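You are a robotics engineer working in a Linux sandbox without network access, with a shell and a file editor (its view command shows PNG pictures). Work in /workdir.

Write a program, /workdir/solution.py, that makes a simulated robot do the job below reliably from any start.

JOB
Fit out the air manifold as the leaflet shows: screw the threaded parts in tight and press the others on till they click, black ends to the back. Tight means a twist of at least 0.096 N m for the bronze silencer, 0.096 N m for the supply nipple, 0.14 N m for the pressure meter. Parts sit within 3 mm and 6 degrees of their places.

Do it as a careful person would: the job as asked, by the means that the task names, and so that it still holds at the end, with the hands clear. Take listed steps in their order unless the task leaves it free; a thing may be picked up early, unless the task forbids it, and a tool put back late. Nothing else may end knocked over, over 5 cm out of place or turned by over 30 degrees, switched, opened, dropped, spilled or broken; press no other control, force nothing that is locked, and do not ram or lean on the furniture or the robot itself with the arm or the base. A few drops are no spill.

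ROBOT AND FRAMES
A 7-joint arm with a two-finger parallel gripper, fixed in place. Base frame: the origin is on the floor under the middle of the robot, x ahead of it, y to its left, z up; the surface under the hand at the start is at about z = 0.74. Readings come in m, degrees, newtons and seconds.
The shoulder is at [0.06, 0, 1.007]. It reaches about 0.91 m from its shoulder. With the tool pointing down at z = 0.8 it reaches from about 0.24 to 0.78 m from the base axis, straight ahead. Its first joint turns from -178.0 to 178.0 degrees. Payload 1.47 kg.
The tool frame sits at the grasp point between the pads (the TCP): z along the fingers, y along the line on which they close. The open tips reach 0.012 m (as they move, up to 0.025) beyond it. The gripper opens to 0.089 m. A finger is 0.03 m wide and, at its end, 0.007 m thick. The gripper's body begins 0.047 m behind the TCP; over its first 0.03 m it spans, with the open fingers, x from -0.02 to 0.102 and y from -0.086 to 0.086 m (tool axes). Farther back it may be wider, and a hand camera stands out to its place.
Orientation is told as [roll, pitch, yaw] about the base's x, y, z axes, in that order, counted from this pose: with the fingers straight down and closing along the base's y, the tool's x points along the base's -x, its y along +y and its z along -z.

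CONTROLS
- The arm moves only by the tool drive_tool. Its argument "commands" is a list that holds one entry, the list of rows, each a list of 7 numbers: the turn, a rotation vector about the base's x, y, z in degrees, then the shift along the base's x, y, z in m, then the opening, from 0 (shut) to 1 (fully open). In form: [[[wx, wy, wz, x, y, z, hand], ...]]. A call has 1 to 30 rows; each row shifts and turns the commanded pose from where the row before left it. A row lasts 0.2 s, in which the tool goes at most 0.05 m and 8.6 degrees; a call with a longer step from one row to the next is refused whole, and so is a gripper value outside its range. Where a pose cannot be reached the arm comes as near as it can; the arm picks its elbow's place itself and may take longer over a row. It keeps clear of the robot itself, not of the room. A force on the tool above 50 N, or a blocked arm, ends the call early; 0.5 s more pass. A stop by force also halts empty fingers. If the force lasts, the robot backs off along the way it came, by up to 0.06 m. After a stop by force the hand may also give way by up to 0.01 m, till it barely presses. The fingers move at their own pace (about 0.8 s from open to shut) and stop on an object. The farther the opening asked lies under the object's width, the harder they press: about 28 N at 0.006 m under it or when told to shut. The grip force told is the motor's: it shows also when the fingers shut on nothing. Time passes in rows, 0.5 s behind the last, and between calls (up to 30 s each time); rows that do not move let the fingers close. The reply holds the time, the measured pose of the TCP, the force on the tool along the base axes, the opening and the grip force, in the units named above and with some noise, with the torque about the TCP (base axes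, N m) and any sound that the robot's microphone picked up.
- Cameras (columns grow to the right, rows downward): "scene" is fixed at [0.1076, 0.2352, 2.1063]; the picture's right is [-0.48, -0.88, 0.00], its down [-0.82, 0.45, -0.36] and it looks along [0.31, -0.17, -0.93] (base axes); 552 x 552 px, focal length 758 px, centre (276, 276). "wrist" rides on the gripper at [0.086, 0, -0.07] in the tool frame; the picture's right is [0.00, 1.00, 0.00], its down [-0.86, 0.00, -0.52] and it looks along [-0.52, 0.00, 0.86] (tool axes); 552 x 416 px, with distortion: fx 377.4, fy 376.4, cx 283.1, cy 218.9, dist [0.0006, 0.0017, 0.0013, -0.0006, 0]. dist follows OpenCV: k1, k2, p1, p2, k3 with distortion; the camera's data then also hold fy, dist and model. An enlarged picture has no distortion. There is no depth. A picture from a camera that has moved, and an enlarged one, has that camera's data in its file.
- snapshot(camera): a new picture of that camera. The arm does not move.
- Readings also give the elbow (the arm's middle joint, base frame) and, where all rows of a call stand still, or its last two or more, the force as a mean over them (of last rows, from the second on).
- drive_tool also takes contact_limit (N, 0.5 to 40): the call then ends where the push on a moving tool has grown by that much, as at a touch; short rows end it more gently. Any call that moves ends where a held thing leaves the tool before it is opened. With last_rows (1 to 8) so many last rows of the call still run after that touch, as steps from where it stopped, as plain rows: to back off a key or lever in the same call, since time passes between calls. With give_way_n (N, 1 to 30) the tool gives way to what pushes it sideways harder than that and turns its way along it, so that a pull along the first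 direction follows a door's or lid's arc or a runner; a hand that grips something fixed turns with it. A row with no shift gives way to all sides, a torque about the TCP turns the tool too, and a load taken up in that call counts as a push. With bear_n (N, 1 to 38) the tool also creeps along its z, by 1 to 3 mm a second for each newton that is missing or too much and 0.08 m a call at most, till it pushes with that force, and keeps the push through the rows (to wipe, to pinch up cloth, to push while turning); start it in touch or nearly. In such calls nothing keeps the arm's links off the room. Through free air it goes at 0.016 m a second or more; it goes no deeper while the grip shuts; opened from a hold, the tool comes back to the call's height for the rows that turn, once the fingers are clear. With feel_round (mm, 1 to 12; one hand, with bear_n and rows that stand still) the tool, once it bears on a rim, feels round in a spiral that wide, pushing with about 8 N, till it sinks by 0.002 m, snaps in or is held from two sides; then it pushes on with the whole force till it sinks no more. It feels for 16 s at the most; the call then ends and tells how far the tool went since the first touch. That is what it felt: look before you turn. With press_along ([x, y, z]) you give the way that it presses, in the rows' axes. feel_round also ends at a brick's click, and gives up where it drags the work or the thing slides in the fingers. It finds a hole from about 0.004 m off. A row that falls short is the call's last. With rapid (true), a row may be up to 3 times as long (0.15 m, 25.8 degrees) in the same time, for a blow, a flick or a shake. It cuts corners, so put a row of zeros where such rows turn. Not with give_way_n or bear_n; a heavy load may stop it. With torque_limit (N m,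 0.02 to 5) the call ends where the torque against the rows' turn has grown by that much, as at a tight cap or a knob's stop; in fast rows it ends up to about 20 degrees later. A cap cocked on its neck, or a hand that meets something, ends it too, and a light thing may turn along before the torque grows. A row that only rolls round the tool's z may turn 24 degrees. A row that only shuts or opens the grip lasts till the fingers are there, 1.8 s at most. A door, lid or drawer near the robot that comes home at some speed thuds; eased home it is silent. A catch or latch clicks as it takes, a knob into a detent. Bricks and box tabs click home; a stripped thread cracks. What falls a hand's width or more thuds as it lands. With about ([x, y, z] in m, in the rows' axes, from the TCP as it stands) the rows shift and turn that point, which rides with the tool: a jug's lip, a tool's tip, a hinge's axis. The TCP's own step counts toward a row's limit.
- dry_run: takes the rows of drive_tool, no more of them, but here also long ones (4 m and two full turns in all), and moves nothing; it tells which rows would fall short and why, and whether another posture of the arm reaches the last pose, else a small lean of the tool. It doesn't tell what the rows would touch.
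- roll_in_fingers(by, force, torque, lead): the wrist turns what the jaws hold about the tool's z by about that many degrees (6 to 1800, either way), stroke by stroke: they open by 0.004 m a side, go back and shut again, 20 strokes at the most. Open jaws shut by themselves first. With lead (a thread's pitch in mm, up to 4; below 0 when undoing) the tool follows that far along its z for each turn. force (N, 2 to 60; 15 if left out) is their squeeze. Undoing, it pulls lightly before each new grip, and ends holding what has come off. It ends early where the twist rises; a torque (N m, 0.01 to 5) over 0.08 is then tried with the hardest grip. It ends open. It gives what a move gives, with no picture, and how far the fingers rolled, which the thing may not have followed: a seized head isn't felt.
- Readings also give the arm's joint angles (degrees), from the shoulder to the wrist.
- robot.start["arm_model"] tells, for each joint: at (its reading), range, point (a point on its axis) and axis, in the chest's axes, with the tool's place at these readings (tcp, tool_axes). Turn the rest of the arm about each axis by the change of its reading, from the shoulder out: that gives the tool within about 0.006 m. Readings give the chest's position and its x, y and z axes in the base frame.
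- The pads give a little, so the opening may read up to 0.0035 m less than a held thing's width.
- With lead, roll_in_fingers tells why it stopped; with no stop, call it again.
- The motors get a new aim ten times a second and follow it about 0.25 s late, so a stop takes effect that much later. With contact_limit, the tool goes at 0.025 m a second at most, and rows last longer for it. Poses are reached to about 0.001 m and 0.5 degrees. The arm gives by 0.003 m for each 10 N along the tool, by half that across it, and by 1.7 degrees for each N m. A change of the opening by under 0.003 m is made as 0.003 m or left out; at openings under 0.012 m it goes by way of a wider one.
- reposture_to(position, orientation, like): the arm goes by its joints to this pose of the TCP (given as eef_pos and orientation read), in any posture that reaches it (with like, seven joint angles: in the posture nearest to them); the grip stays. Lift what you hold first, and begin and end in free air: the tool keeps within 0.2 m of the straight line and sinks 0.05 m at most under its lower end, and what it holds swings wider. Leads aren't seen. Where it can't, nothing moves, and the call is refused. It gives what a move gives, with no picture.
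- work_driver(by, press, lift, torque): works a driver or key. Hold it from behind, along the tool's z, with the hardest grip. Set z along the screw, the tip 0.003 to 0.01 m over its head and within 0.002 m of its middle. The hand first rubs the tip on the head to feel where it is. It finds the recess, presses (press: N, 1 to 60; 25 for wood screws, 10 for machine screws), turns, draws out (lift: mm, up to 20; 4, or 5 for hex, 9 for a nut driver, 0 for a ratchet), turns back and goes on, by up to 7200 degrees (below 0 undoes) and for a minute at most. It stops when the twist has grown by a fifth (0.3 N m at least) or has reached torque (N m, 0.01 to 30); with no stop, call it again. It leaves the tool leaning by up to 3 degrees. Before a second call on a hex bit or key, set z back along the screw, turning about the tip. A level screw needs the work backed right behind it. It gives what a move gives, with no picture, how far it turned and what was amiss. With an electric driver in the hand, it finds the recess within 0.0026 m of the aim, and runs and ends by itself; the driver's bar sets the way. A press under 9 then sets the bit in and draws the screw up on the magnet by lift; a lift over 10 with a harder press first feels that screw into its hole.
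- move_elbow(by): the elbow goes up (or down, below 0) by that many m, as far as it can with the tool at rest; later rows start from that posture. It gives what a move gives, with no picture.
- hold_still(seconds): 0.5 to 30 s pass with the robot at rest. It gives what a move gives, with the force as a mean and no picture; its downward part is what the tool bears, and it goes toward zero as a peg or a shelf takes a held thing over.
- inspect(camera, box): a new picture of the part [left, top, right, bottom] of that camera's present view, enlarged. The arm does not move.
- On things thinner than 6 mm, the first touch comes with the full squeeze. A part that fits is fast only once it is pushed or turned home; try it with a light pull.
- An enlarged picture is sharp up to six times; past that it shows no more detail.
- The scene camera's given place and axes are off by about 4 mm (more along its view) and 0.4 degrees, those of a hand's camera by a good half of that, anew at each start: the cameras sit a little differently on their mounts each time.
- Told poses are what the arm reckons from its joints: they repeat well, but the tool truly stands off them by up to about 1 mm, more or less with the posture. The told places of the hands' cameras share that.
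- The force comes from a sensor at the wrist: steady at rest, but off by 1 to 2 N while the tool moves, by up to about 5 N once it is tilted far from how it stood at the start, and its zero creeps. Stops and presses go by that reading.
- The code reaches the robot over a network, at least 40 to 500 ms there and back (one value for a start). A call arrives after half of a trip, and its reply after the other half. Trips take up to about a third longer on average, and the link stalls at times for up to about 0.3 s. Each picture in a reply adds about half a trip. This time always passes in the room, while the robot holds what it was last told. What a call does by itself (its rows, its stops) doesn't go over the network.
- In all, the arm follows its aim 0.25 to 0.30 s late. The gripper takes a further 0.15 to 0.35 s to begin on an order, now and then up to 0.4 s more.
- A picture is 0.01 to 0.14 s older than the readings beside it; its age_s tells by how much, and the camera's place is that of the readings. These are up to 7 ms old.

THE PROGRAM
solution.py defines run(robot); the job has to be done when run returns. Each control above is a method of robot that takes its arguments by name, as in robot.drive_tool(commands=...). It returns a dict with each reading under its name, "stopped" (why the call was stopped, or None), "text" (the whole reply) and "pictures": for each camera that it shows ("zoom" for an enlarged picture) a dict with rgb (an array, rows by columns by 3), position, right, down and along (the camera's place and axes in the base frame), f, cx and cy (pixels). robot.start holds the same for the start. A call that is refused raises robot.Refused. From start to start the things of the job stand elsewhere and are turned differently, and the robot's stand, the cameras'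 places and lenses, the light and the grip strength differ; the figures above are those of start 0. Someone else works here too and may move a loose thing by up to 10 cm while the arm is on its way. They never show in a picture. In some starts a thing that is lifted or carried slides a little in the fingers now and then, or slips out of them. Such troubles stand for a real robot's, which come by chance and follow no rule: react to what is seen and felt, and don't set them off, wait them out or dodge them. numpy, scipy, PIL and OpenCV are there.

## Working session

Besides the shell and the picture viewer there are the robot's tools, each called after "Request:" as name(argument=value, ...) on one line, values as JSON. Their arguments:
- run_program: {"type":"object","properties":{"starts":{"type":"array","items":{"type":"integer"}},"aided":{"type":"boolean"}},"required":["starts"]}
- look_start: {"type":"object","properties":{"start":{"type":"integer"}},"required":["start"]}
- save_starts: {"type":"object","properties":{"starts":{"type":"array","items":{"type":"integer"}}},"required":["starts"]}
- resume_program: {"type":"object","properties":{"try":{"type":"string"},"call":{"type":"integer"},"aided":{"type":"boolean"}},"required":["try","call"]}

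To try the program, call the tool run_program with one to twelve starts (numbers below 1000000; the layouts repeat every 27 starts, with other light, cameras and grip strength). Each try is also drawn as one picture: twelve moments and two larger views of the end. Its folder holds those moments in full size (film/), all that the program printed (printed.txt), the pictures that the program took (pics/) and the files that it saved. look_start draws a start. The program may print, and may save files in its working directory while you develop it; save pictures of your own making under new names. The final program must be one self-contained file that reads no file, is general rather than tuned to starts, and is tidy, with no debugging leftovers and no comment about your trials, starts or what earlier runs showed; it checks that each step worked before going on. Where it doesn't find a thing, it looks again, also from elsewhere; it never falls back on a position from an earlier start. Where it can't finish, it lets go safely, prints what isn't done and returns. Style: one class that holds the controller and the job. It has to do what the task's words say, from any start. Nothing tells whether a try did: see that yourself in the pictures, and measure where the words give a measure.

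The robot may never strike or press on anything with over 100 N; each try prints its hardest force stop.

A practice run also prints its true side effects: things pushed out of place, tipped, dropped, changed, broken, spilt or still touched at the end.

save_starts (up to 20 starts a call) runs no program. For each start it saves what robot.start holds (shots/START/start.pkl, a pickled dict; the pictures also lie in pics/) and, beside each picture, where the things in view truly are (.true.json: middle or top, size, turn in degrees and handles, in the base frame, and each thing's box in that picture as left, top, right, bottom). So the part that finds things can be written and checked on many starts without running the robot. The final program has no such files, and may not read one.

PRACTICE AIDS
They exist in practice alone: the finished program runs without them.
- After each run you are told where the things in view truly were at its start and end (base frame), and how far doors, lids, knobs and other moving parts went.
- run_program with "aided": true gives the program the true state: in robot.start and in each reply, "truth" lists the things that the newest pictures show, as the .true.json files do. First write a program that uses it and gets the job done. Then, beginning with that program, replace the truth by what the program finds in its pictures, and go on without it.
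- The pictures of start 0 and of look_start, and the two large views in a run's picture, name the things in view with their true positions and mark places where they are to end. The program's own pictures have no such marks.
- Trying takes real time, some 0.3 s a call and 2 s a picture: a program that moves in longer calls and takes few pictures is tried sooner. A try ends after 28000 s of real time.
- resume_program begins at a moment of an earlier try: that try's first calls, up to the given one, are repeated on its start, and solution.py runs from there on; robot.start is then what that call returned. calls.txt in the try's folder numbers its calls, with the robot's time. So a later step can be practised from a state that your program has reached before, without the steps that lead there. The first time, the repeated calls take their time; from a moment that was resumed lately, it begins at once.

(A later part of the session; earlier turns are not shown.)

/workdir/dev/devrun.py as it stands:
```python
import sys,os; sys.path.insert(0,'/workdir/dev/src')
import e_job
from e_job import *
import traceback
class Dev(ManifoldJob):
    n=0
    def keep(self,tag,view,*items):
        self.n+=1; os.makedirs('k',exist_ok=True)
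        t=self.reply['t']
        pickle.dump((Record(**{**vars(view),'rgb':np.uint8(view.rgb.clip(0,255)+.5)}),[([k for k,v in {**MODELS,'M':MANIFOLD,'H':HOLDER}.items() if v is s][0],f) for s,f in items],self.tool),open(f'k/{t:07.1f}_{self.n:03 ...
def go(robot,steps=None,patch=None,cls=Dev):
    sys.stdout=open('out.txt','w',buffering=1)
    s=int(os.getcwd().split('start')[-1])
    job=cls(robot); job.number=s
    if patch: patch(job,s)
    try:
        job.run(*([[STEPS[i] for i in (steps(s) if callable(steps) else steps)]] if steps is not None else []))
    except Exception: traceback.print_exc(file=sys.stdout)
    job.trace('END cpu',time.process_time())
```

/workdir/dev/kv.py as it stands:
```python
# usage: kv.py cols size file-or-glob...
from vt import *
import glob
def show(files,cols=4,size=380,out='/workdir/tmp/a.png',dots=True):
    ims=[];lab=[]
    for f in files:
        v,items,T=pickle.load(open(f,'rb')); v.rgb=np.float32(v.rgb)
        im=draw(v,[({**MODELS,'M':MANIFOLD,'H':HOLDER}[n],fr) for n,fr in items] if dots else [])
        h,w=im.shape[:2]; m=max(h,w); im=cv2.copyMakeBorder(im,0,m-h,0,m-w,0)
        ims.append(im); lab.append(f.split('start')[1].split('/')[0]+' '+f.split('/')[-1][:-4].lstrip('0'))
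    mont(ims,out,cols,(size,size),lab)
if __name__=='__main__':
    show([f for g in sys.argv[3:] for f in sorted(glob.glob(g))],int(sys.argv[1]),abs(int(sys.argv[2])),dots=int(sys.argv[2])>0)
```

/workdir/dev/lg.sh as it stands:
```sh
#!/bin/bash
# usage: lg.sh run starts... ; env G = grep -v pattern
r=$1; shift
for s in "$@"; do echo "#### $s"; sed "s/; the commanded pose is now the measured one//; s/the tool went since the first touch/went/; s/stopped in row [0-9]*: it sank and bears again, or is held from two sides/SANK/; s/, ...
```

```bash
cd /workdir/dev; W=170 ./lg.sh 014 16
```

```text
#### 16
 19.4 first 0.81 0.94
 33.9 fixtures 0.92 0.94 0.45 [665.97,-1.57,777.17] [665.99,-323.75,759.43] mount [-1.04,-2.98,-3.23]
 33.9 missing []
 33.9 ===== ('meter',-30,122) cpu 7.71
 44.2 study meter shares 0.92 0.91 tilt 0.18 at [727.71,-366.6,760.03] low -0.25
 44.2 plan meter stand w 40.0 theta 25.17 lean 25.0 costs 0.49 0.37 early 0.0
 52.9 hover share 0.0 shift [-4.03,-0.05,-0.0] [0.0,-0.0,-0.0]
meter: the meter is not where it was; trying again
 58.3 gone meter 0.01 -92.02
 58.3 new meter [762.76,-461.66,760.83] 4.4
 58.3 missing []
 65.2 study meter shares 0.73 0.73 tilt 89.85 at [770.24,-454.8,761.72] low 0.6
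 65.2 plan meter lay w 38.0 theta 90.0 lean 45.0 costs 2.23 1.3 early 0.0
 73.6 hover share 0.83 shift [0.19,-0.35,-0.16] [0.09,-0.12,0.03]
 77.7 down [0.25,0.31,-0.16] False [-0.8,0.4,-0.1]
 79.0 grip 38.0 [-0.8,0.5,0.0]
 91.9 bench True [0.41,-0.67,-0.87] [-0.2,0.2,0.2]
 99.7 study meter shares 0.63 0.64 tilt 89.62 at [447.95,-480.51,761.8] low 0.69
 99.7 plan meter stand w 40.0 theta 44.62 lean 45.0 costs 0.81 1.03 early 0.0
 109.3 hover share 0.69 shift [0.39,-0.52,-0.12] [-0.02,-0.0,0.06]
 112.6 down [-0.36,0.02,-0.17] False [-1.1,0.8,0.1]
 114.0 grip 39.2 [-1.1,0.7,0.4]
 124.2 held shares 0.54 0.73 shift [-2.7,-1.78,-1.17] turn [-0.11,-1.08,0.06]
 124.2 site share 1.0 [0.13,-0.37,0.29]
 127.4 beside True 0.57
 128.4 refit 0.71 [-0.41,-0.01,1.11] [-1.52,1.94,0.08]
 133.4 entry False [-0.1,0.35,0.97] early 1.49 [-0.1,-0.8,-0.8]
 136.1 plan meter fit w 40.0 theta 0.02 lean 0.02 costs 0.4 0.19 early 0.0
 142.6 hover share 0.95 shift [-0.43,0.42,-0.19] [-0.0,-0.0,-0.04]
 145.9 down [0.12,-0.2,0.09] False [-0.5,-0.1,-0.2]
 147.9 grip 39.6 [-0.7,0.4,1.3]
 156.2 held shares 0.78 0.78 shift [0.14,0.09,0.1] turn [-1.0,0.07,0.05]
 156.2 site share 0.88 [0.08,0.54,-0.23]
 159.5 beside True 0.33
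 160.5 refit 0.75 [-0.38,0.02,0.31] [0.09,0.18,0.05]
 164.9 entry True [0.26,-0.01,7.82] early 0.0 [-0.8,0.0,-0.2]
 182.4 >> ['went: [-0.0001,0.0002,-0.0009]'] F [1.5,-3.5,-1.3] w 0.04 z 0.82
 182.4 felt [-0.14,0.39,3.22] [1.5,-3.5,-1.3]
 184.0 upright [0.14,0.18,1.28] [-0.07,0.81,0.0]
 251.1 >> ['fingers rolled: 1030.0','strokes: 7'] F [-0.5,0.2,0.3] w 0.06 z 0.81
 275.5 >> ['fingers rolled: 46.0','strokes: 2','TIGHT'] F [-0.4,0.0,0.2] w 0.06 z 0.81
 275.5 rolled 1076.0 [-1.14,0.42,-1.78]
 277.0 proud 0.93 [-0.18,-0.02,0.95]
 277.0 ===== ('silencer',37,-110) cpu 14.04
 285.9 study silencer shares 0.88 0.88 tilt 95.7 at [542.6,-162.78,750.68] low 0.2
 285.9 plan silencer stand w 16.0 theta 36.7 lean 59.0 costs 2.94 2.33 early 0.0
 295.2 hover share 0.99 shift [-0.55,-0.21,-0.11] [0.01,0.01,-1.24]
 298.4 down [0.11,-0.1,-0.28] False [-0.4,-0.7,-0.1]
 299.8 grip 15.2 [-0.2,-0.6,0.0]
 302.4 REFUSED [-40.1,26.3,-3.8,115.4,62.6,73.9,-141.0] [-29.78,40.03,-4.55,84.11,47.57,57.91,74.74] [0.67,-0.26,0.86] [-0.01,-36.69,45.14] True
 316.4 held shares 0.88 0.87 shift [0.13,-2.54,-0.12] turn [0.53,1.29,-0.15]
 316.4 site share 0.98 [0.13,-0.25,0.03]
 319.7 beside True 0.31
 320.7 refit 0.88 [-1.0,0.01,1.08] [0.57,-0.94,-0.21]
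 325.6 entry False [-0.39,-0.57,1.67] early 0.0 [-1.2,-0.1,2.7]
 328.4 plan silencer fit w 22.0 theta 0.02 lean 0.01 costs 1.74 0.21 early 0.0
 337.5 hover share 0.95 shift [-0.34,0.29,-0.22] [0.27,-0.01,2.4]
 340.7 down [0.13,-0.16,-0.38] False [-0.4,0.2,0.0]
 341.9 grip 20.8 [-0.7,0.5,0.1]
 347.4 held shares 0.91 0.91 shift [0.21,-0.66,0.19] turn [0.22,0.4,-0.92]
 347.4 site share 0.9 [-0.19,0.33,-0.06]
 351.3 beside True -0.15
 352.3 refit 0.89 [0.12,0.01,-0.14] [0.12,0.1,1.22]
 356.9 entry True [0.46,-0.25,4.49] early 0.0 [-0.8,0.3,0.2]
 358.1 upright [0.07,0.37,0.01] [0.28,-0.19,0.0]
 421.5 >> ['fingers rolled: 1020.0','strokes: 7'] F [-0.3,0.3,0.0] w 0.03 z 0.8
 443.6 >> ['fingers rolled: 62.0','strokes: 3','TIGHT'] F [-0.6,0.1,0.1] w 0.03 z 0.81
 443.6 rolled 1082.0 [-0.67,0.63,-4.01]
 445.2 proud 1.0 [-0.02,0.27,-0.13]
 445.2 ===== ('cap',34,120) cpu 19.58
 453.7 study cap shares 0.88 0.9 tilt 0.67 at [525.37,128.79,753.28] low -0.04
 453.7 plan cap fit w 30.0 theta 0.64 lean 0.19 costs 0.11 0.29 early 0.0
 458.2 hover share 1.0 shift [-0.88,-0.66,-0.15] [-0.09,0.0,-0.34]
 461.5 down [0.27,0.46,-0.33] False [-0.7,0.3,0.0]
 462.7 grip 29.6 [-0.5,0.0,0.3]
 469.0 held shares 0.72 0.69 shift [-0.26,0.63,-0.0] turn [-0.08,-0.66,-0.41]
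 469.0 site share 0.93 [-1.24,-0.32,-0.13]
 472.1 beside True 0.33
 473.1 refit 0.71 [-0.23,-0.01,0.34] [0.08,-0.01,0.41]
 476.2 entry True [0.29,-0.21,9.99] early 0.0 [-1.1,0.1,0.3]
 479.1 >> ['went: [-0.0013,-0.0003,-0.0084]','SANK'] F [-0.5,0.1,1.7] w 0.03 z 0.81
 479.1 felt [-1.11,-0.51,1.49] [-0.5,0.1,1.7]
 482.3 proud 0.99 [-0.74,0.28,1.78]
 491.2 crown [0.01,0.17,0.93] [-0.3,0.1,0.6]
 494.1 >> ['heard: snap'] F [-1.8,0.5,23.0] w 0.0 z 0.82
 494.1 pushed [-1.09,0.37,-0.47] [-1.8,0.5,23.0] None
 496.1 proud 1.0 [-0.67,0.23,0.63]
 496.1 ===== ('red',20,63) cpu 22.04
 502.2 study red shares 0.78 0.78 tilt 89.42 at [591.4,344.93,754.0] low 0.43
 502.2 plan red lay w 62.0 theta 89.42 lean 0.29 costs 0.18 3.06 early 0.0
 507.7 hover share 0.83 shift [-0.27,0.42,-0.54] [0.04,-0.08,0.32]
 511.0 down [0.44,0.6,-0.19] False [-0.3,0.2,0.0]
 512.4 grip 62.0 [-0.4,0.6,0.4]
 522.5 bench True [0.2,0.8,0.32] [-0.4,0.2,0.3]
 532.8 study red shares 0.69 0.67 tilt 89.77 at [518.96,278.6,754.1] low 0.77
 532.8 plan red stand w 62.0 theta 64.77 lean 25.0 costs 2.18 1.31 early 0.43
 538.4 hover share 0.9 shift [0.32,-0.29,-0.63] [0.12,0.21,0.52]
 541.7 down [0.07,0.01,-0.3] False [-0.7,0.1,0.3]
 543.1 grip 62.0 [-0.2,0.6,1.0]
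 554.9 bench True [0.42,0.41,-0.63] [-1.0,-0.8,0.1]
 557.7 plan red fit w 62.0 theta 0.0 lean 0.0 costs 0.35 0.19 early 0.0
 565.2 hover share 0.86 shift [0.34,-0.82,-0.14] [-0.24,-0.21,-0.06]
 568.5 down [0.26,-0.49,-0.24] False [-0.6,-0.1,0.0]
 569.9 grip 62.0 [-0.4,0.1,1.2]
 576.3 held shares 0.79 0.79 shift [-0.29,0.53,0.07] turn [-0.51,-0.64,-0.31]
 576.3 site share 1.0 [-1.18,-0.3,0.15]
 579.5 beside True -0.2
 580.5 refit 0.8 [0.08,0.02,-0.18] [-0.15,-0.08,0.07]
 585.6 entry True [0.62,-0.62,1.09] early 0.0 [-0.7,0.1,0.6]
 588.4 proud 0.8 [0.29,-0.27,0.9]
 596.1 crown [0.88,-0.24,0.67] [-0.5,0.5,1.0]
 599.0 pushed [0.98,-0.24,-0.03] [-1.9,-0.3,23.2] None
 601.0 proud 0.7 [0.02,-0.22,1.21]
 609.0 crown [1.38,0.56,0.67] [-0.5,0.4,0.9]
 612.0 pushed [1.48,0.26,0.07] [-1.5,-0.5,23.6] None
 614.0 proud 0.76 [0.02,-0.35,1.63]
red: the red did not go home; trying again
 617.2 missing []
 623.1 study red shares 0.67 0.71 tilt 1.03 at [685.21,61.3,804.15] low 1.51
 623.1 plan red fit w 62.0 theta 1.03 lean 0.12 costs 0.21 0.04 early 0.0
 629.4 hover share 0.83 shift [-0.77,-0.15,-0.37] [-0.0,-0.11,-0.3]
 632.6 down [0.21,0.14,-0.79] False [-0.6,0.4,0.0]
 634.0 grip 62.0 [0.1,0.0,0.2]
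 637.5 held shares 0.83 0.84 shift [0.12,-0.12,0.34] turn [-0.01,-0.19,-0.11]
 637.5 site share 1.0 [-1.05,-0.41,-0.01]
 640.7 beside True 0.24
 641.7 refit 0.84 [-0.13,0.1,0.25] [0.19,-0.29,0.18]
 646.4 entry False [-0.02,-0.08,1.39] early 0.0 [0.1,-1.6,1.7]
 649.2 proud 0.83 [-0.0,-0.23,0.82]
 657.1 crown [1.34,-0.23,0.83] [-0.5,0.1,0.5]
 660.0 pushed [1.04,-0.23,0.13] [-1.2,0.8,23.1] None
 662.0 proud 0.77 [-0.06,-0.32,1.62]
 670.0 crown [1.24,0.17,0.93] [-0.6,0.1,0.8]
 673.0 pushed [1.44,-0.23,0.23] [-0.8,0.7,22.9] None
 675.0 proud 0.81 [0.05,-0.31,1.62]
red: the red did not go home; trying again
 678.1 missing []
 684.0 study red shares 0.62 0.64 tilt 1.04 at [685.26,61.27,803.97] low 1.45
 684.0 plan red fit w 62.0 theta 1.02 lean 0.2 costs 0.29 0.07 early 0.0
 690.5 hover share 0.83 shift [0.79,-0.06,-0.41] [0.11,0.0,0.06]
 693.8 down [-0.15,0.02,-0.47] False [-0.6,-0.2,0.1]
 695.2 grip 62.0 [-3.0,0.1,0.8]
 698.8 held shares 0.87 0.86 shift [-1.42,-1.54,-0.45] turn [2.05,-2.18,1.07]
 698.8 site share 0.94 [0.43,0.14,0.21]
 702.1 beside True 1.14
 703.1 refit 0.82 [-1.01,0.72,1.16] [-0.3,1.29,0.8]
 705.8 SETTLED 2 [-0.6,-0.92,-0.2] [-0.08,0.02,-0.03]
 707.5 entry True [0.29,0.78,5.1] early 0.0 [-1.5,1.8,-0.6]
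 710.3 proud 0.84 [-0.01,-0.04,1.0]
 719.2 crown [0.76,-0.37,0.61] [-0.6,0.3,0.9]
 722.2 pushed [1.26,-0.47,0.01] [-1.1,-0.6,23.6] None
 724.2 proud 0.84 [0.01,-0.03,0.75]
 732.1 crown [0.66,-0.17,0.61] [-0.6,0.2,4.0]
 735.0 >> ['heard: snap'] F [-4.9,-0.8,28.0] w 0.0 z 0.85
 735.0 pushed [-0.74,-0.17,-0.59] [-4.9,-0.8,28.0] None
 737.0 proud 0.82 [-0.25,0.02,-0.09]
 737.0 ===== ('blank',20,-63) cpu 32.46
 743.3 study blank shares 0.99 0.99 tilt 0.12 at [541.83,-79.74,749.62] low -0.61
 743.3 plan blank fit w 62.0 theta 0.08 lean 0.09 costs 0.37 0.27 early 0.0
 750.4 hover share 1.0 shift [0.4,0.01,0.13] [0.24,-0.16,0.12]
 753.7 down [0.16,0.3,0.12] False [-0.5,0.2,-0.1]
 754.9 grip 62.0 [-0.7,0.3,0.3]
 761.1 held shares 0.78 0.77 shift [0.12,-1.05,0.17] turn [-0.05,-0.41,-0.36]
 761.1 site share 0.97 [0.09,-0.02,0.11]
 764.3 beside True -0.4
 765.3 refit 0.77 [0.28,0.12,-0.39] [0.21,0.36,0.24]
 769.9 entry True [0.08,0.69,5.4] early 0.0 [-0.9,0.3,0.1]
 776.4 >> ['went: [-0.001,-0.0001,0.0002]','SANK'] F [0.0,0.5,1.0] w 0.06 z 0.8
 776.4 felt [-0.92,0.69,1.3] [0.0,0.5,1.0]
 779.3 proud 0.77 [0.14,0.14,0.91]
 788.2 crown [-0.01,-0.62,0.42] [-0.4,0.4,0.9]
 791.2 >> ['heard: snap'] F [-3.4,0.0,24.9] w 0.0 z 0.82
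 791.2 pushed [-0.71,-0.62,-0.88] [-3.4,0.0,24.9] None
 793.1 proud 0.8 [-0.01,0.16,0.15]
 793.1 ===== ('fitting',-38,63) cpu 34.42
 799.7 study fitting shares 0.75 0.76 tilt 89.67 at [773.08,-306.27,749.29] low 0.19
 799.7 plan fitting lay w 16.0 theta 114.67 lean 25.0 costs 1.88 5.24 early 0.17
 806.8 hover share 0.87 shift [-0.13,0.33,-0.13] [0.06,0.1,0.05]
 810.1 down [0.04,0.15,-0.56] False [-0.4,0.2,0.1]
 811.5 grip 16.0 [-0.7,0.0,0.1]
 823.5 bench True [0.38,-0.54,-0.03] [-0.8,0.2,0.5]
 833.9 study fitting shares 0.74 0.7 tilt 90.59 at [561.28,-229.05,748.63] low -0.55
 833.9 plan fitting stand w 16.0 theta 31.59 lean 59.0 costs 4.33 1.38 early 5.11
 842.3 hover share 0.84 shift [-0.66,0.21,0.04] [-0.11,0.03,-0.88]
 845.6 down [-0.05,-0.38,-0.12] False [-0.4,-0.9,-0.2]
 847.0 grip 16.0 [-0.7,-0.7,-0.1]
 857.3 held shares 0.91 0.89 shift [-0.06,-1.74,0.31] turn [0.41,-2.41,0.04]
 857.3 site share 0.98 [-0.01,-0.01,0.18]
 861.4 beside True -0.38
 862.4 refit 0.83 [1.44,-0.05,-1.27] [0.32,0.67,-0.04]
 867.1 entry False [-0.05,-0.16,3.84] early 4.1 [-1.1,-1.2,0.3]
 869.9 plan fitting fit w 16.0 theta 0.0 lean 0.01 costs 0.91 0.25 early 0.0
 876.0 hover share 0.97 shift [0.04,0.22,-0.12] [-0.01,-0.01,-0.42]
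 879.3 down [0.58,-0.06,-0.66] False [-0.4,0.0,0.1]
 880.5 grip 16.0 [-0.4,0.0,0.4]
 886.2 held shares 0.95 0.96 shift [-0.02,-0.01,0.07] turn [-0.12,-0.01,-0.15]
 886.2 site share 1.0 [-0.14,0.49,0.23]
 889.5 beside True 0.18
 890.5 refit 0.96 [-0.16,-0.01,0.19] [0.0,-0.06,0.11]
 895.6 entry True [-0.13,-0.01,1.19] early 0.0 [-0.3,0.1,0.4]
 898.4 proud 0.93 [0.03,0.28,1.26]
 907.0 crown [0.48,-0.0,0.52] [-0.6,0.0,1.1]
 910.3 >> ['heard: snap'] F [-1.9,-0.3,2.4] w 0.0 z 0.82
 910.3 pushed [-0.22,-0.1,-0.68] [-1.9,-0.3,2.4] stopped in row 12: the force on the tool changed by as much as was asked; the commanded pose now lies on the row's line,a
 911.9 proud 0.87 [0.03,-0.06,-0.28]
 911.9 ===== ('stopper',-38,-63) cpu 38.85
 918.3 study stopper shares 0.78 0.81 tilt 89.34 at [756.14,-155.1,749.34] low 0.19
 918.3 plan stopper lay w 16.0 theta 77.34 lean 12.0 costs 0.72 4.95 early 0.0
 924.7 hover share 1.0 shift [0.31,0.15,-0.18] [-0.07,-0.06,-1.72]
 928.0 down [0.63,-0.01,-0.03] False [-0.5,0.2,0.3]
 929.4 grip 16.0 [-0.6,0.4,0.3]
 939.8 bench True [0.38,-0.06,-0.35] [-0.3,0.0,0.7]
 948.0 study stopper shares 1.0 1.0 tilt 89.79 at [520.03,279.68,748.99] low -0.15
 948.0 plan stopper stand w 16.0 theta 30.79 lean 59.0 costs 4.51 1.48 early 5.19
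 955.9 hover share 1.0 shift [-0.26,0.46,0.01] [-0.01,0.06,-0.15]
 959.1 down [0.34,-0.02,-0.26] False [-0.8,-0.4,0.1]
 960.5 grip 16.0 [-1.0,-0.5,0.1]
 963.7 REFUSED [59.4,9.2,1.4,137.4,83.3,-47.9,-39.7] [16.94,16.49,-0.7,125.07,66.32,-9.46,28.2] [0.65,0.06,0.9] [-42.91,3.71,97.29] True
 973.1 held shares 0.79 0.79 shift [-1.11,-1.94,-0.93] turn [5.04,-0.57,-2.73]
 973.1 site share 0.85 [-0.09,-0.62,0.1]
 976.3 beside True 0.15
 977.3 refit 0.76 [-0.4,-0.09,0.41] [-0.4,-0.69,-0.03]
 977.3 AGAIN 5.5 8.05
 980.8 held shares 0.76 0.76 shift [0.04,0.17,-0.11] turn [0.23,0.25,0.2]
 980.8 site share 0.84 [0.14,-0.62,0.01]
 984.0 beside True 0.03
 985.0 refit 0.75 [0.26,-0.02,-0.15] [0.72,-0.57,-0.23]
 989.3 entry False [0.17,0.81,7.96] early 7.92 [0.9,0.1,1.1]
 992.1 plan stopper fit w 16.0 theta 0.01 lean 0.02 costs 0.79 0.29 early 0.0
 997.5 hover share 0.96 shift [-0.12,0.87,-0.29] [0.1,-0.01,0.39]
 1000.7 down [0.4,-0.14,-0.22] False [-0.7,-0.1,0.1]
 1002.1 grip 15.6 [-3.3,-0.1,0.8]
 1007.8 held shares 0.96 0.96 shift [-0.19,-0.17,-0.11] turn [-1.33,-0.24,-0.05]
 1007.8 site share 0.99 [-0.06,0.7,0.1]
 1011.8 beside True 0.16
 1012.8 refit 0.94 [-0.17,0.1,0.17] [0.34,-0.64,0.22]
 1017.3 entry True [0.13,0.25,7.99] early 0.0 [-0.7,0.0,0.0]
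 1023.1 >> ['went: [-0.0013,-0.0001,0.0002]','SANK'] F [0.2,0.3,0.5] w 0.02 z 0.81
 1023.1 felt [-1.17,0.25,1.09] [0.2,0.3,0.5]
 1025.9 proud 0.96 [-0.36,-0.19,0.62]
 1034.5 crown [1.15,-0.02,0.56] [-0.7,-0.1,0.7]
 1037.7 >> ['heard: snap'] F [-3.8,0.4,5.2] w 0.0 z 0.82
 1037.7 pushed [0.55,0.08,-0.44] [-3.8,0.4,5.2] stopped in row 12: the force on the tool changed by as much as was asked; the commanded pose now lies on the row's line,as
 1039.3 proud 0.95 [-0.2,-0.16,-0.32]
 1042.7 END cpu 42.7
```

```bash
cd /workdir/dev; grep -E "HEMM|again|REFUS|AGAIN|SETTLED|POSTURE|entry|felt|snap|ROUGH|Error|rolled [0-9]" ../runs/014_start15/out.txt | sed 's/, /,/g; s/  */ /g' | cut -c1-150; awk '$2>594 && $2<600' ../runs/014_start16/calls.txt
cat > exp3.py <<'E'
from devrun import *
def go(robot):
    sys.stdout=open('out.txt','w',buffering=1)
    def show(tag,r): print(tag,r['t'],r['eef_pos'],r['orientation'],r['contact_force'],r['stopped'],[l for l in r['text'].split('\n') if l.startswith(('heard','stops','mean'))],r.get('heard'))
    show('start',robot.start); print(list(robot.start))
    def back(): 
        show('up',robot.drive_tool(commands=[[[0,0,0,0,0,.002,0]]*4+[[0]*7]]))
        show('touch',robot.drive_tool(commands=[[[0,0,0,0,0,-.002,0]]*10],contact_limit=3))
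    show('bear20',robot.drive_tool(commands=[[[0]*7]*10],bear_n=20)); show('still',robot.hold_still(seconds=.5)); back()
    show('bear20gw',robot.drive_tool(commands=[[[0]*7]*10],bear_n=20,give_way_n=4)); back()
    show('bear32',robot.drive_tool(commands=[[[0]*7]*10],bear_n=32)); back()
    show('bear38',robot.drive_tool(commands=[[[0]*7]*15],bear_n=38)); back()
    show('rows30',robot.drive_tool(commands=[[[0,0,0,-.0006,0,-.002,0]]*15+[[0]*7]],contact_limit=34)); 
    show('up',robot.drive_tool(commands=[[[0,0,0,.002,0,.01,0]]*5]))
    print(robot.inspect(camera='wrist',box=[100,100,300,300])['text'][:300])
E
cat > ../solution.py <<'E'
import sys; sys.path.insert(0,'/workdir/dev')
import exp3
def run(robot):
    exp3.go(robot)
E
```

```text
 70.2 entry True [-0.13,-0.0,3.91] early 0.0 [0.0,-0.1,-0.2]
 163.2 rolled 1086.0 [-1.65,-0.61,-1.69]
 204.6 entry True [0.52,0.45,7.95] early 0.0 [-1.0,1.2,0.0]
 208.4 >> ['the tool went since the first touch: [-0.0009,0.0003,-0.008]','stopped in row 3: it sank and bears again,or is held from two sides; the co
 208.4 felt [-0.48,0.15,-0.15] [-0.8,0.7,0.9]
 236.6 entry True [0.34,0.08,4.3] early 0.0 [0.1,-0.1,0.5]
 321.1 rolled 1070.0 [-2.25,-0.2,-4.61]
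 360.1 entry False [-0.98,0.21,1.62] early 0.0 [-1.3,0.2,2.6]
 364.6 >> ['the tool went since the first touch: [0.0005,-0.0002,-0.0034]','heard: snap','stopped in row 3: it sank and bears again,or is held from tw
 468.7 entry True [0.66,-0.33,4.78] early 0.0 [0.1,-0.3,-2.1]
 479.0 >> ['the tool went since the first touch: [-0.0005,-0.0003,-0.0066]','heard: snap','stopped in row 3: it sank and bears again,or is held from t
 516.7 entry True [-0.05,-0.23,0.98] early 0.0 [0.2,0.4,0.1]
 523.8 >> ['the tool went since the first touch: [-0.0003,0.0,-0.0017]','heard: snap','stopped in row 3: it sank and bears again,or is held from two s
 572.5 plan fitting lay ROUGH w 22.93 theta 145.36 lean 64.0 costs 2.27 5.76 early 0.01
 628.5 AGAIN 5.42 8.88
 636.6 AGAIN 5.15 8.77
 644.9 AGAIN 5.35 8.41
 655.9 entry False [-0.07,0.24,7.56] early 7.52 [0.5,0.3,-0.1]
 686.9 entry True [-0.07,-0.16,1.19] early 0.0 [0.4,0.3,0.1]
 696.1 >> ['the tool went since the first touch: [-0.0007,-0.0008,-0.0014]','heard: snap','stopped in row 3: it sank and bears again,or is held from t
 770.7 entry False [-0.57,0.16,6.56] early 6.88 [0.9,0.0,-0.6]
 799.3 entry True [-0.09,0.61,8.6] early 0.0 [0.4,-0.2,-0.2]
 802.1 >> ['the tool went since the first touch: [-0.0006,-0.0005,-0.0074]','stopped in row 3: it sank and bears again,or is held from two sides; the 
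 802.1 felt [-0.79,-0.19,1.1] [0.6,0.5,0.4]
 811.8 >> ['the tool went since the first touch: [-0.001,-0.0004,-0.0015]','heard: snap','stopped in row 3: it sank and bears again,or is held from tw
292 596.1 s drive_tool
293 599.0 s drive_tool
```

Request:
resume_program(try="014_start16", call=292, aided=true)

```text
start 16: the program ran to its end; ended at 627 s after 16 calls; force stops 0; side effects: none; picture: runs/015_start16/film.png
truly, at the start (base frame, m): red solenoid valve middle [0.591, 0.347, 0.752], turned 56.0 degrees; green solenoid valve middle [0.832, 0.281, 0.752], turned -81.0 degrees; blue solenoid valve middle [0.684, 0.254, 0.752], turned -57.0 degrees; blanking plate middle [0.541, -0.078, 0.749], turned -141.0 degrees; hose fitting middle [0.772, -0.305, 0.748], turned 153.0 degrees; hose fitting middle [0.561, -0.227, 0.748], turned 76.0 degrees; hose fitting middle [0.492, -0.259, 0.748], turned -46.0 degrees; port stopper middle [0.756, -0.154, 0.748], turned 34.0 degrees; bronze silencer middle [0.462, -0.121, 0.749], turned -29.0 degrees; bronze silencer middle [0.542, -0.161, 0.749], turned -122.0 degrees; supply nipple middle [0.686, -0.199, 0.749], turned -108.0 degrees; pressure meter middle [0.727, -0.365, 0.759], turned -123.0 degrees; regulator cap middle [0.525, 0.13, 0.752], turned 171.0 degrees
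truly, at the end (base frame, m): red solenoid valve middle [0.685, 0.063, 0.803], turned -90.0 degrees; green solenoid valve middle [0.832, 0.281, 0.752], turned -81.0 degrees; blue solenoid valve middle [0.684, 0.254, 0.752], turned -57.0 degrees; blanking plate middle [0.541, -0.078, 0.749], turned -141.0 degrees; hose fitting middle [0.772, -0.305, 0.748], turned 153.0 degrees; hose fitting middle [0.561, -0.227, 0.748], turned 76.0 degrees; port stopper middle [0.756, -0.154, 0.748], turned 34.0 degrees; bronze silencer middle [0.462, -0.121, 0.749], turned -29.0 degrees; supply nipple middle [0.686, -0.199, 0.749], turned -108.0 degrees; pressure meter middle [0.635, 0.122, 0.786], turned 65.0 degrees; regulator cap middle [0.698, 0.12, 0.788], turned 169.0 degrees; valve block leaflet middle [0.954, -0.038, 0.873], turned -89.0 degrees
```

```bash
cd /workdir/dev; cat ../runs/015_start16/out.txt | cut -c1-330; awk '$1>520 && $1<660 || $1>735 && $1<775' ../runs/014_start15/out.txt | sed 's/, /,/g; s/  */ /g' | cut -c1-150; python kv.py 4 380 "/workdir/runs/014_start15/k/00[67]*site*"
```

```text
start 598.2 [0.691, 0.0611, 0.85] [0.1, 0.2, -89.8] [-0.7, 0.3, 1.0] stopped in row 9: the force on the tool changed by as much as was asked; the commanded pose now lies on the row's line, as far along as the tool got [] None
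['stopped', 'text', 't', 'eef_pos', 'orientation', 'contact_force', 'ft_torque', 'grip_width', 'gripper_force', 'joint angles', 'elbow', "joints allow a turn about the tool's z of", 'chest position', 'chest axes', 'stopped in row 9', 'truth', 'pictures', 'arm_model']
bear20 600.8 [0.6923, 0.0612, 0.8498] [0.7, 0.1, -89.9] [-9.5, -1.1, 19.8] None ['mean force: [-8.24, -0.84, 17.25]'] None
still 601.9 [0.6923, 0.0612, 0.8498] [0.7, 0.1, -89.9] [-9.4, -1.0, 19.7] None ['mean force: [-9.41, -1.06, 19.73]'] None
up 603.5 [0.6921, 0.0612, 0.8498] [0.7, 0.2, -90.0] [-3.6, -0.4, 9.7] None [] None
touch 604.6 [0.6921, 0.0611, 0.85] [0.7, 0.2, -90.0] [-0.7, 0.1, 1.3] stopped in row 3: the force on the tool changed by as much as was asked; the commanded pose now lies on the row's line, as far along as the tool got [] None
bear20gw 607.2 [0.6928, 0.0613, 0.8494] [1.3, 0.1, -90.0] [-4.1, -0.6, 19.9] None ['mean force: [-4.68, -0.48, 16.82]'] None
up 608.8 [0.6922, 0.0611, 0.8497] [1.0, 0.2, -90.0] [0.0, 0.3, 9.4] None [] None
touch 609.9 [0.6928, 0.0611, 0.85] [1.1, 0.2, -90.0] [-1.0, 0.1, 1.6] stopped in row 3: the force on the tool changed by as much as was asked; the commanded pose now lies on the row's line, as far along as the tool got [] None
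bear32 612.5 [0.6947, 0.0613, 0.8499] [2.0, 0.2, -90.0] [-14.5, -1.2, 30.9] None ['mean force: [-13.11, -1.33, 26.08]'] None
up 614.1 [0.6946, 0.0613, 0.8499] [1.7, 0.3, -90.0] [-10.3, -1.4, 21.0] None [] None
touch 615.2 [0.6944, 0.0614, 0.85] [1.3, 0.1, -90.0] [-2.0, -0.3, 3.3] stopped in row 3: the force on the tool changed by as much as was asked; the commanded pose now lies on the row's line, as far along as the tool got [] None
bear38 618.8 [0.6954, 0.0615, 0.8503] [2.1, 0.1, -90.0] [-18.1, -2.0, 36.7] None ['mean force: [-17.0, -1.92, 32.42]'] None
up 620.3 [0.6953, 0.0615, 0.8504] [2.0, 0.2, -89.9] [-11.8, -1.4, 26.5] None [] None
touch 621.5 [0.6949, 0.0616, 0.8503] [1.5, -0.1, -89.8] [-3.0, -0.3, 3.3] stopped in row 3: the force on the tool changed by as much as was asked; the commanded pose now lies on the row's line, as far along as the tool got [] None
rows30 625.3 [0.6934, 0.0616, 0.8499] [3.1, 0.0, -89.7] [-1.9, -0.5, 4.2] stopped in row 16: the force on the tool changed by as much as was asked; the commanded pose now lies on the row's line, as far along as the tool got [] None
up 626.9 [0.7031, 0.0611, 0.8983] [3.0, 0.1, -89.8] [-0.4, 0.2, -0.2] None [] None
2.08 times; it has an f, cx and cy of its own
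 523.8 >> ['the tool went since the first touch: [-0.0003,0.0,-0.0017]','heard: snap','stopped in row 3: it sank and bears again,or is held from two s
 526.6 proud 0.95 [0.03,-0.1,-0.57]
 526.6 ===== ('fitting',-38,63) cpu 27.64
 536.0 study fitting shares 0.72 0.73 tilt 89.89 at [721.65,245.77,747.73] low -0.39
 536.0 plan fitting lay w 16.0 theta 101.89 lean 12.0 costs 0.88 5.51 early 0.0
 542.1 hover share 0.89 shift [0.37,-0.05,-0.04] [0.03,0.06,-1.0]
 545.5 down [0.2,0.11,-0.26] False [0.3,0.4,-0.3]
 546.7 grip 16.0 [0.3,0.4,-0.1]
 559.8 bench True [-0.14,0.04,-0.32] [0.3,0.9,0.4]
 572.5 study fitting shares 0.75 0.75 tilt 90.48 at [792.69,-85.41,747.84] low -0.35
 572.5 plan fitting lay ROUGH w 22.93 theta 145.36 lean 64.0 costs 2.27 5.76 early 0.01
 578.1 hover share 0.8 shift [0.24,0.48,-0.05] [-0.04,0.01,-0.1]
 581.5 down [-0.22,0.05,0.23] False [0.3,0.5,-0.1]
 583.0 grip 16.8 [0.1,0.5,-0.1]
 593.1 bench True [-0.04,-0.29,0.41] [-0.1,0.4,0.5]
 604.7 study fitting shares 0.75 0.74 tilt 90.06 at [422.72,-64.32,749.36] low 1.24
 604.7 plan fitting stand w 16.0 theta 26.06 lean 64.0 costs 3.77 1.43 early 6.23
 610.6 hover share 0.82 shift [0.09,0.86,-0.08] [0.03,-0.01,0.25]
 614.0 down [0.34,-0.04,0.12] False [0.3,0.3,-0.4]
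 615.3 grip 16.0 [0.2,0.3,-0.4]
 623.9 held shares 0.94 0.94 shift [-1.36,0.64,-1.28] turn [0.11,-0.18,-0.08]
 623.9 site share 0.93 [-0.6,0.62,0.11]
 627.5 beside True -0.51
 628.5 refit 0.87 [1.21,0.0,-1.12] [1.06,0.01,0.1]
 628.5 AGAIN 5.42 8.88
 632.0 held shares 0.83 0.83 shift [0.57,0.33,0.58] turn [0.34,0.3,-0.24]
 632.0 site share 0.87 [-0.2,0.62,-0.2]
 635.6 beside True -0.25
 636.6 refit 0.79 [0.47,0.04,-0.48] [0.49,0.1,0.11]
 636.6 AGAIN 5.15 8.77
 640.6 held shares 0.79 0.82 shift [-0.45,-0.16,-0.1] turn [-0.18,-1.8,0.03]
 640.6 site share 0.88 [-0.4,0.56,0.01]
 643.9 beside True -0.05
 644.9 refit 0.79 [-0.08,0.01,0.0] [-0.14,0.18,-0.01]
 644.9 AGAIN 5.35 8.41
 648.4 held shares 0.8 0.81 shift [-0.11,-0.33,0.1] turn [-0.95,-1.05,0.35]
 648.4 site share 0.92 [-0.56,0.63,-0.06]
 651.8 beside True 0.08
 652.8 refit 0.82 [-0.26,0.0,0.21] [-0.18,0.06,-0.02]
 655.9 entry False [-0.07,0.24,7.56] early 7.52 [0.5,0.3,-0.1]
 658.7 plan fitting fit w 16.0 theta 0.07 lean 0.04 costs 0.99 0.24 early 0.0
 736.5 study stopper shares 0.99 0.98 tilt 90.22 at [520.12,-363.61,748.14] low -0.07
 736.5 plan stopper stand w 16.0 theta 31.22 lean 59.0 costs 4.44 1.35 early 5.29
 745.2 hover share 1.0 shift [0.76,0.4,0.08] [0.06,0.08,-0.08]
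 748.7 down [-0.2,-0.21,0.65] False [0.6,0.3,-0.4]
 750.1 grip 16.0 [0.5,0.2,-0.3]
 761.7 held shares 1.0 1.0 shift [-1.04,0.53,-0.99] turn [0.13,-1.27,0.24]
 761.7 site share 0.88 [-0.58,0.7,0.09]
 765.1 beside True -0.4
 766.2 refit 0.99 [0.99,0.05,-1.04] [0.88,-0.23,0.04]
 770.7 entry False [-0.57,0.16,6.56] early 6.88 [0.9,0.0,-0.6]
 773.5 plan stopper fit w 16.0 theta 0.07 lean 0.02 costs 0.87 0.23 early 0.0
```

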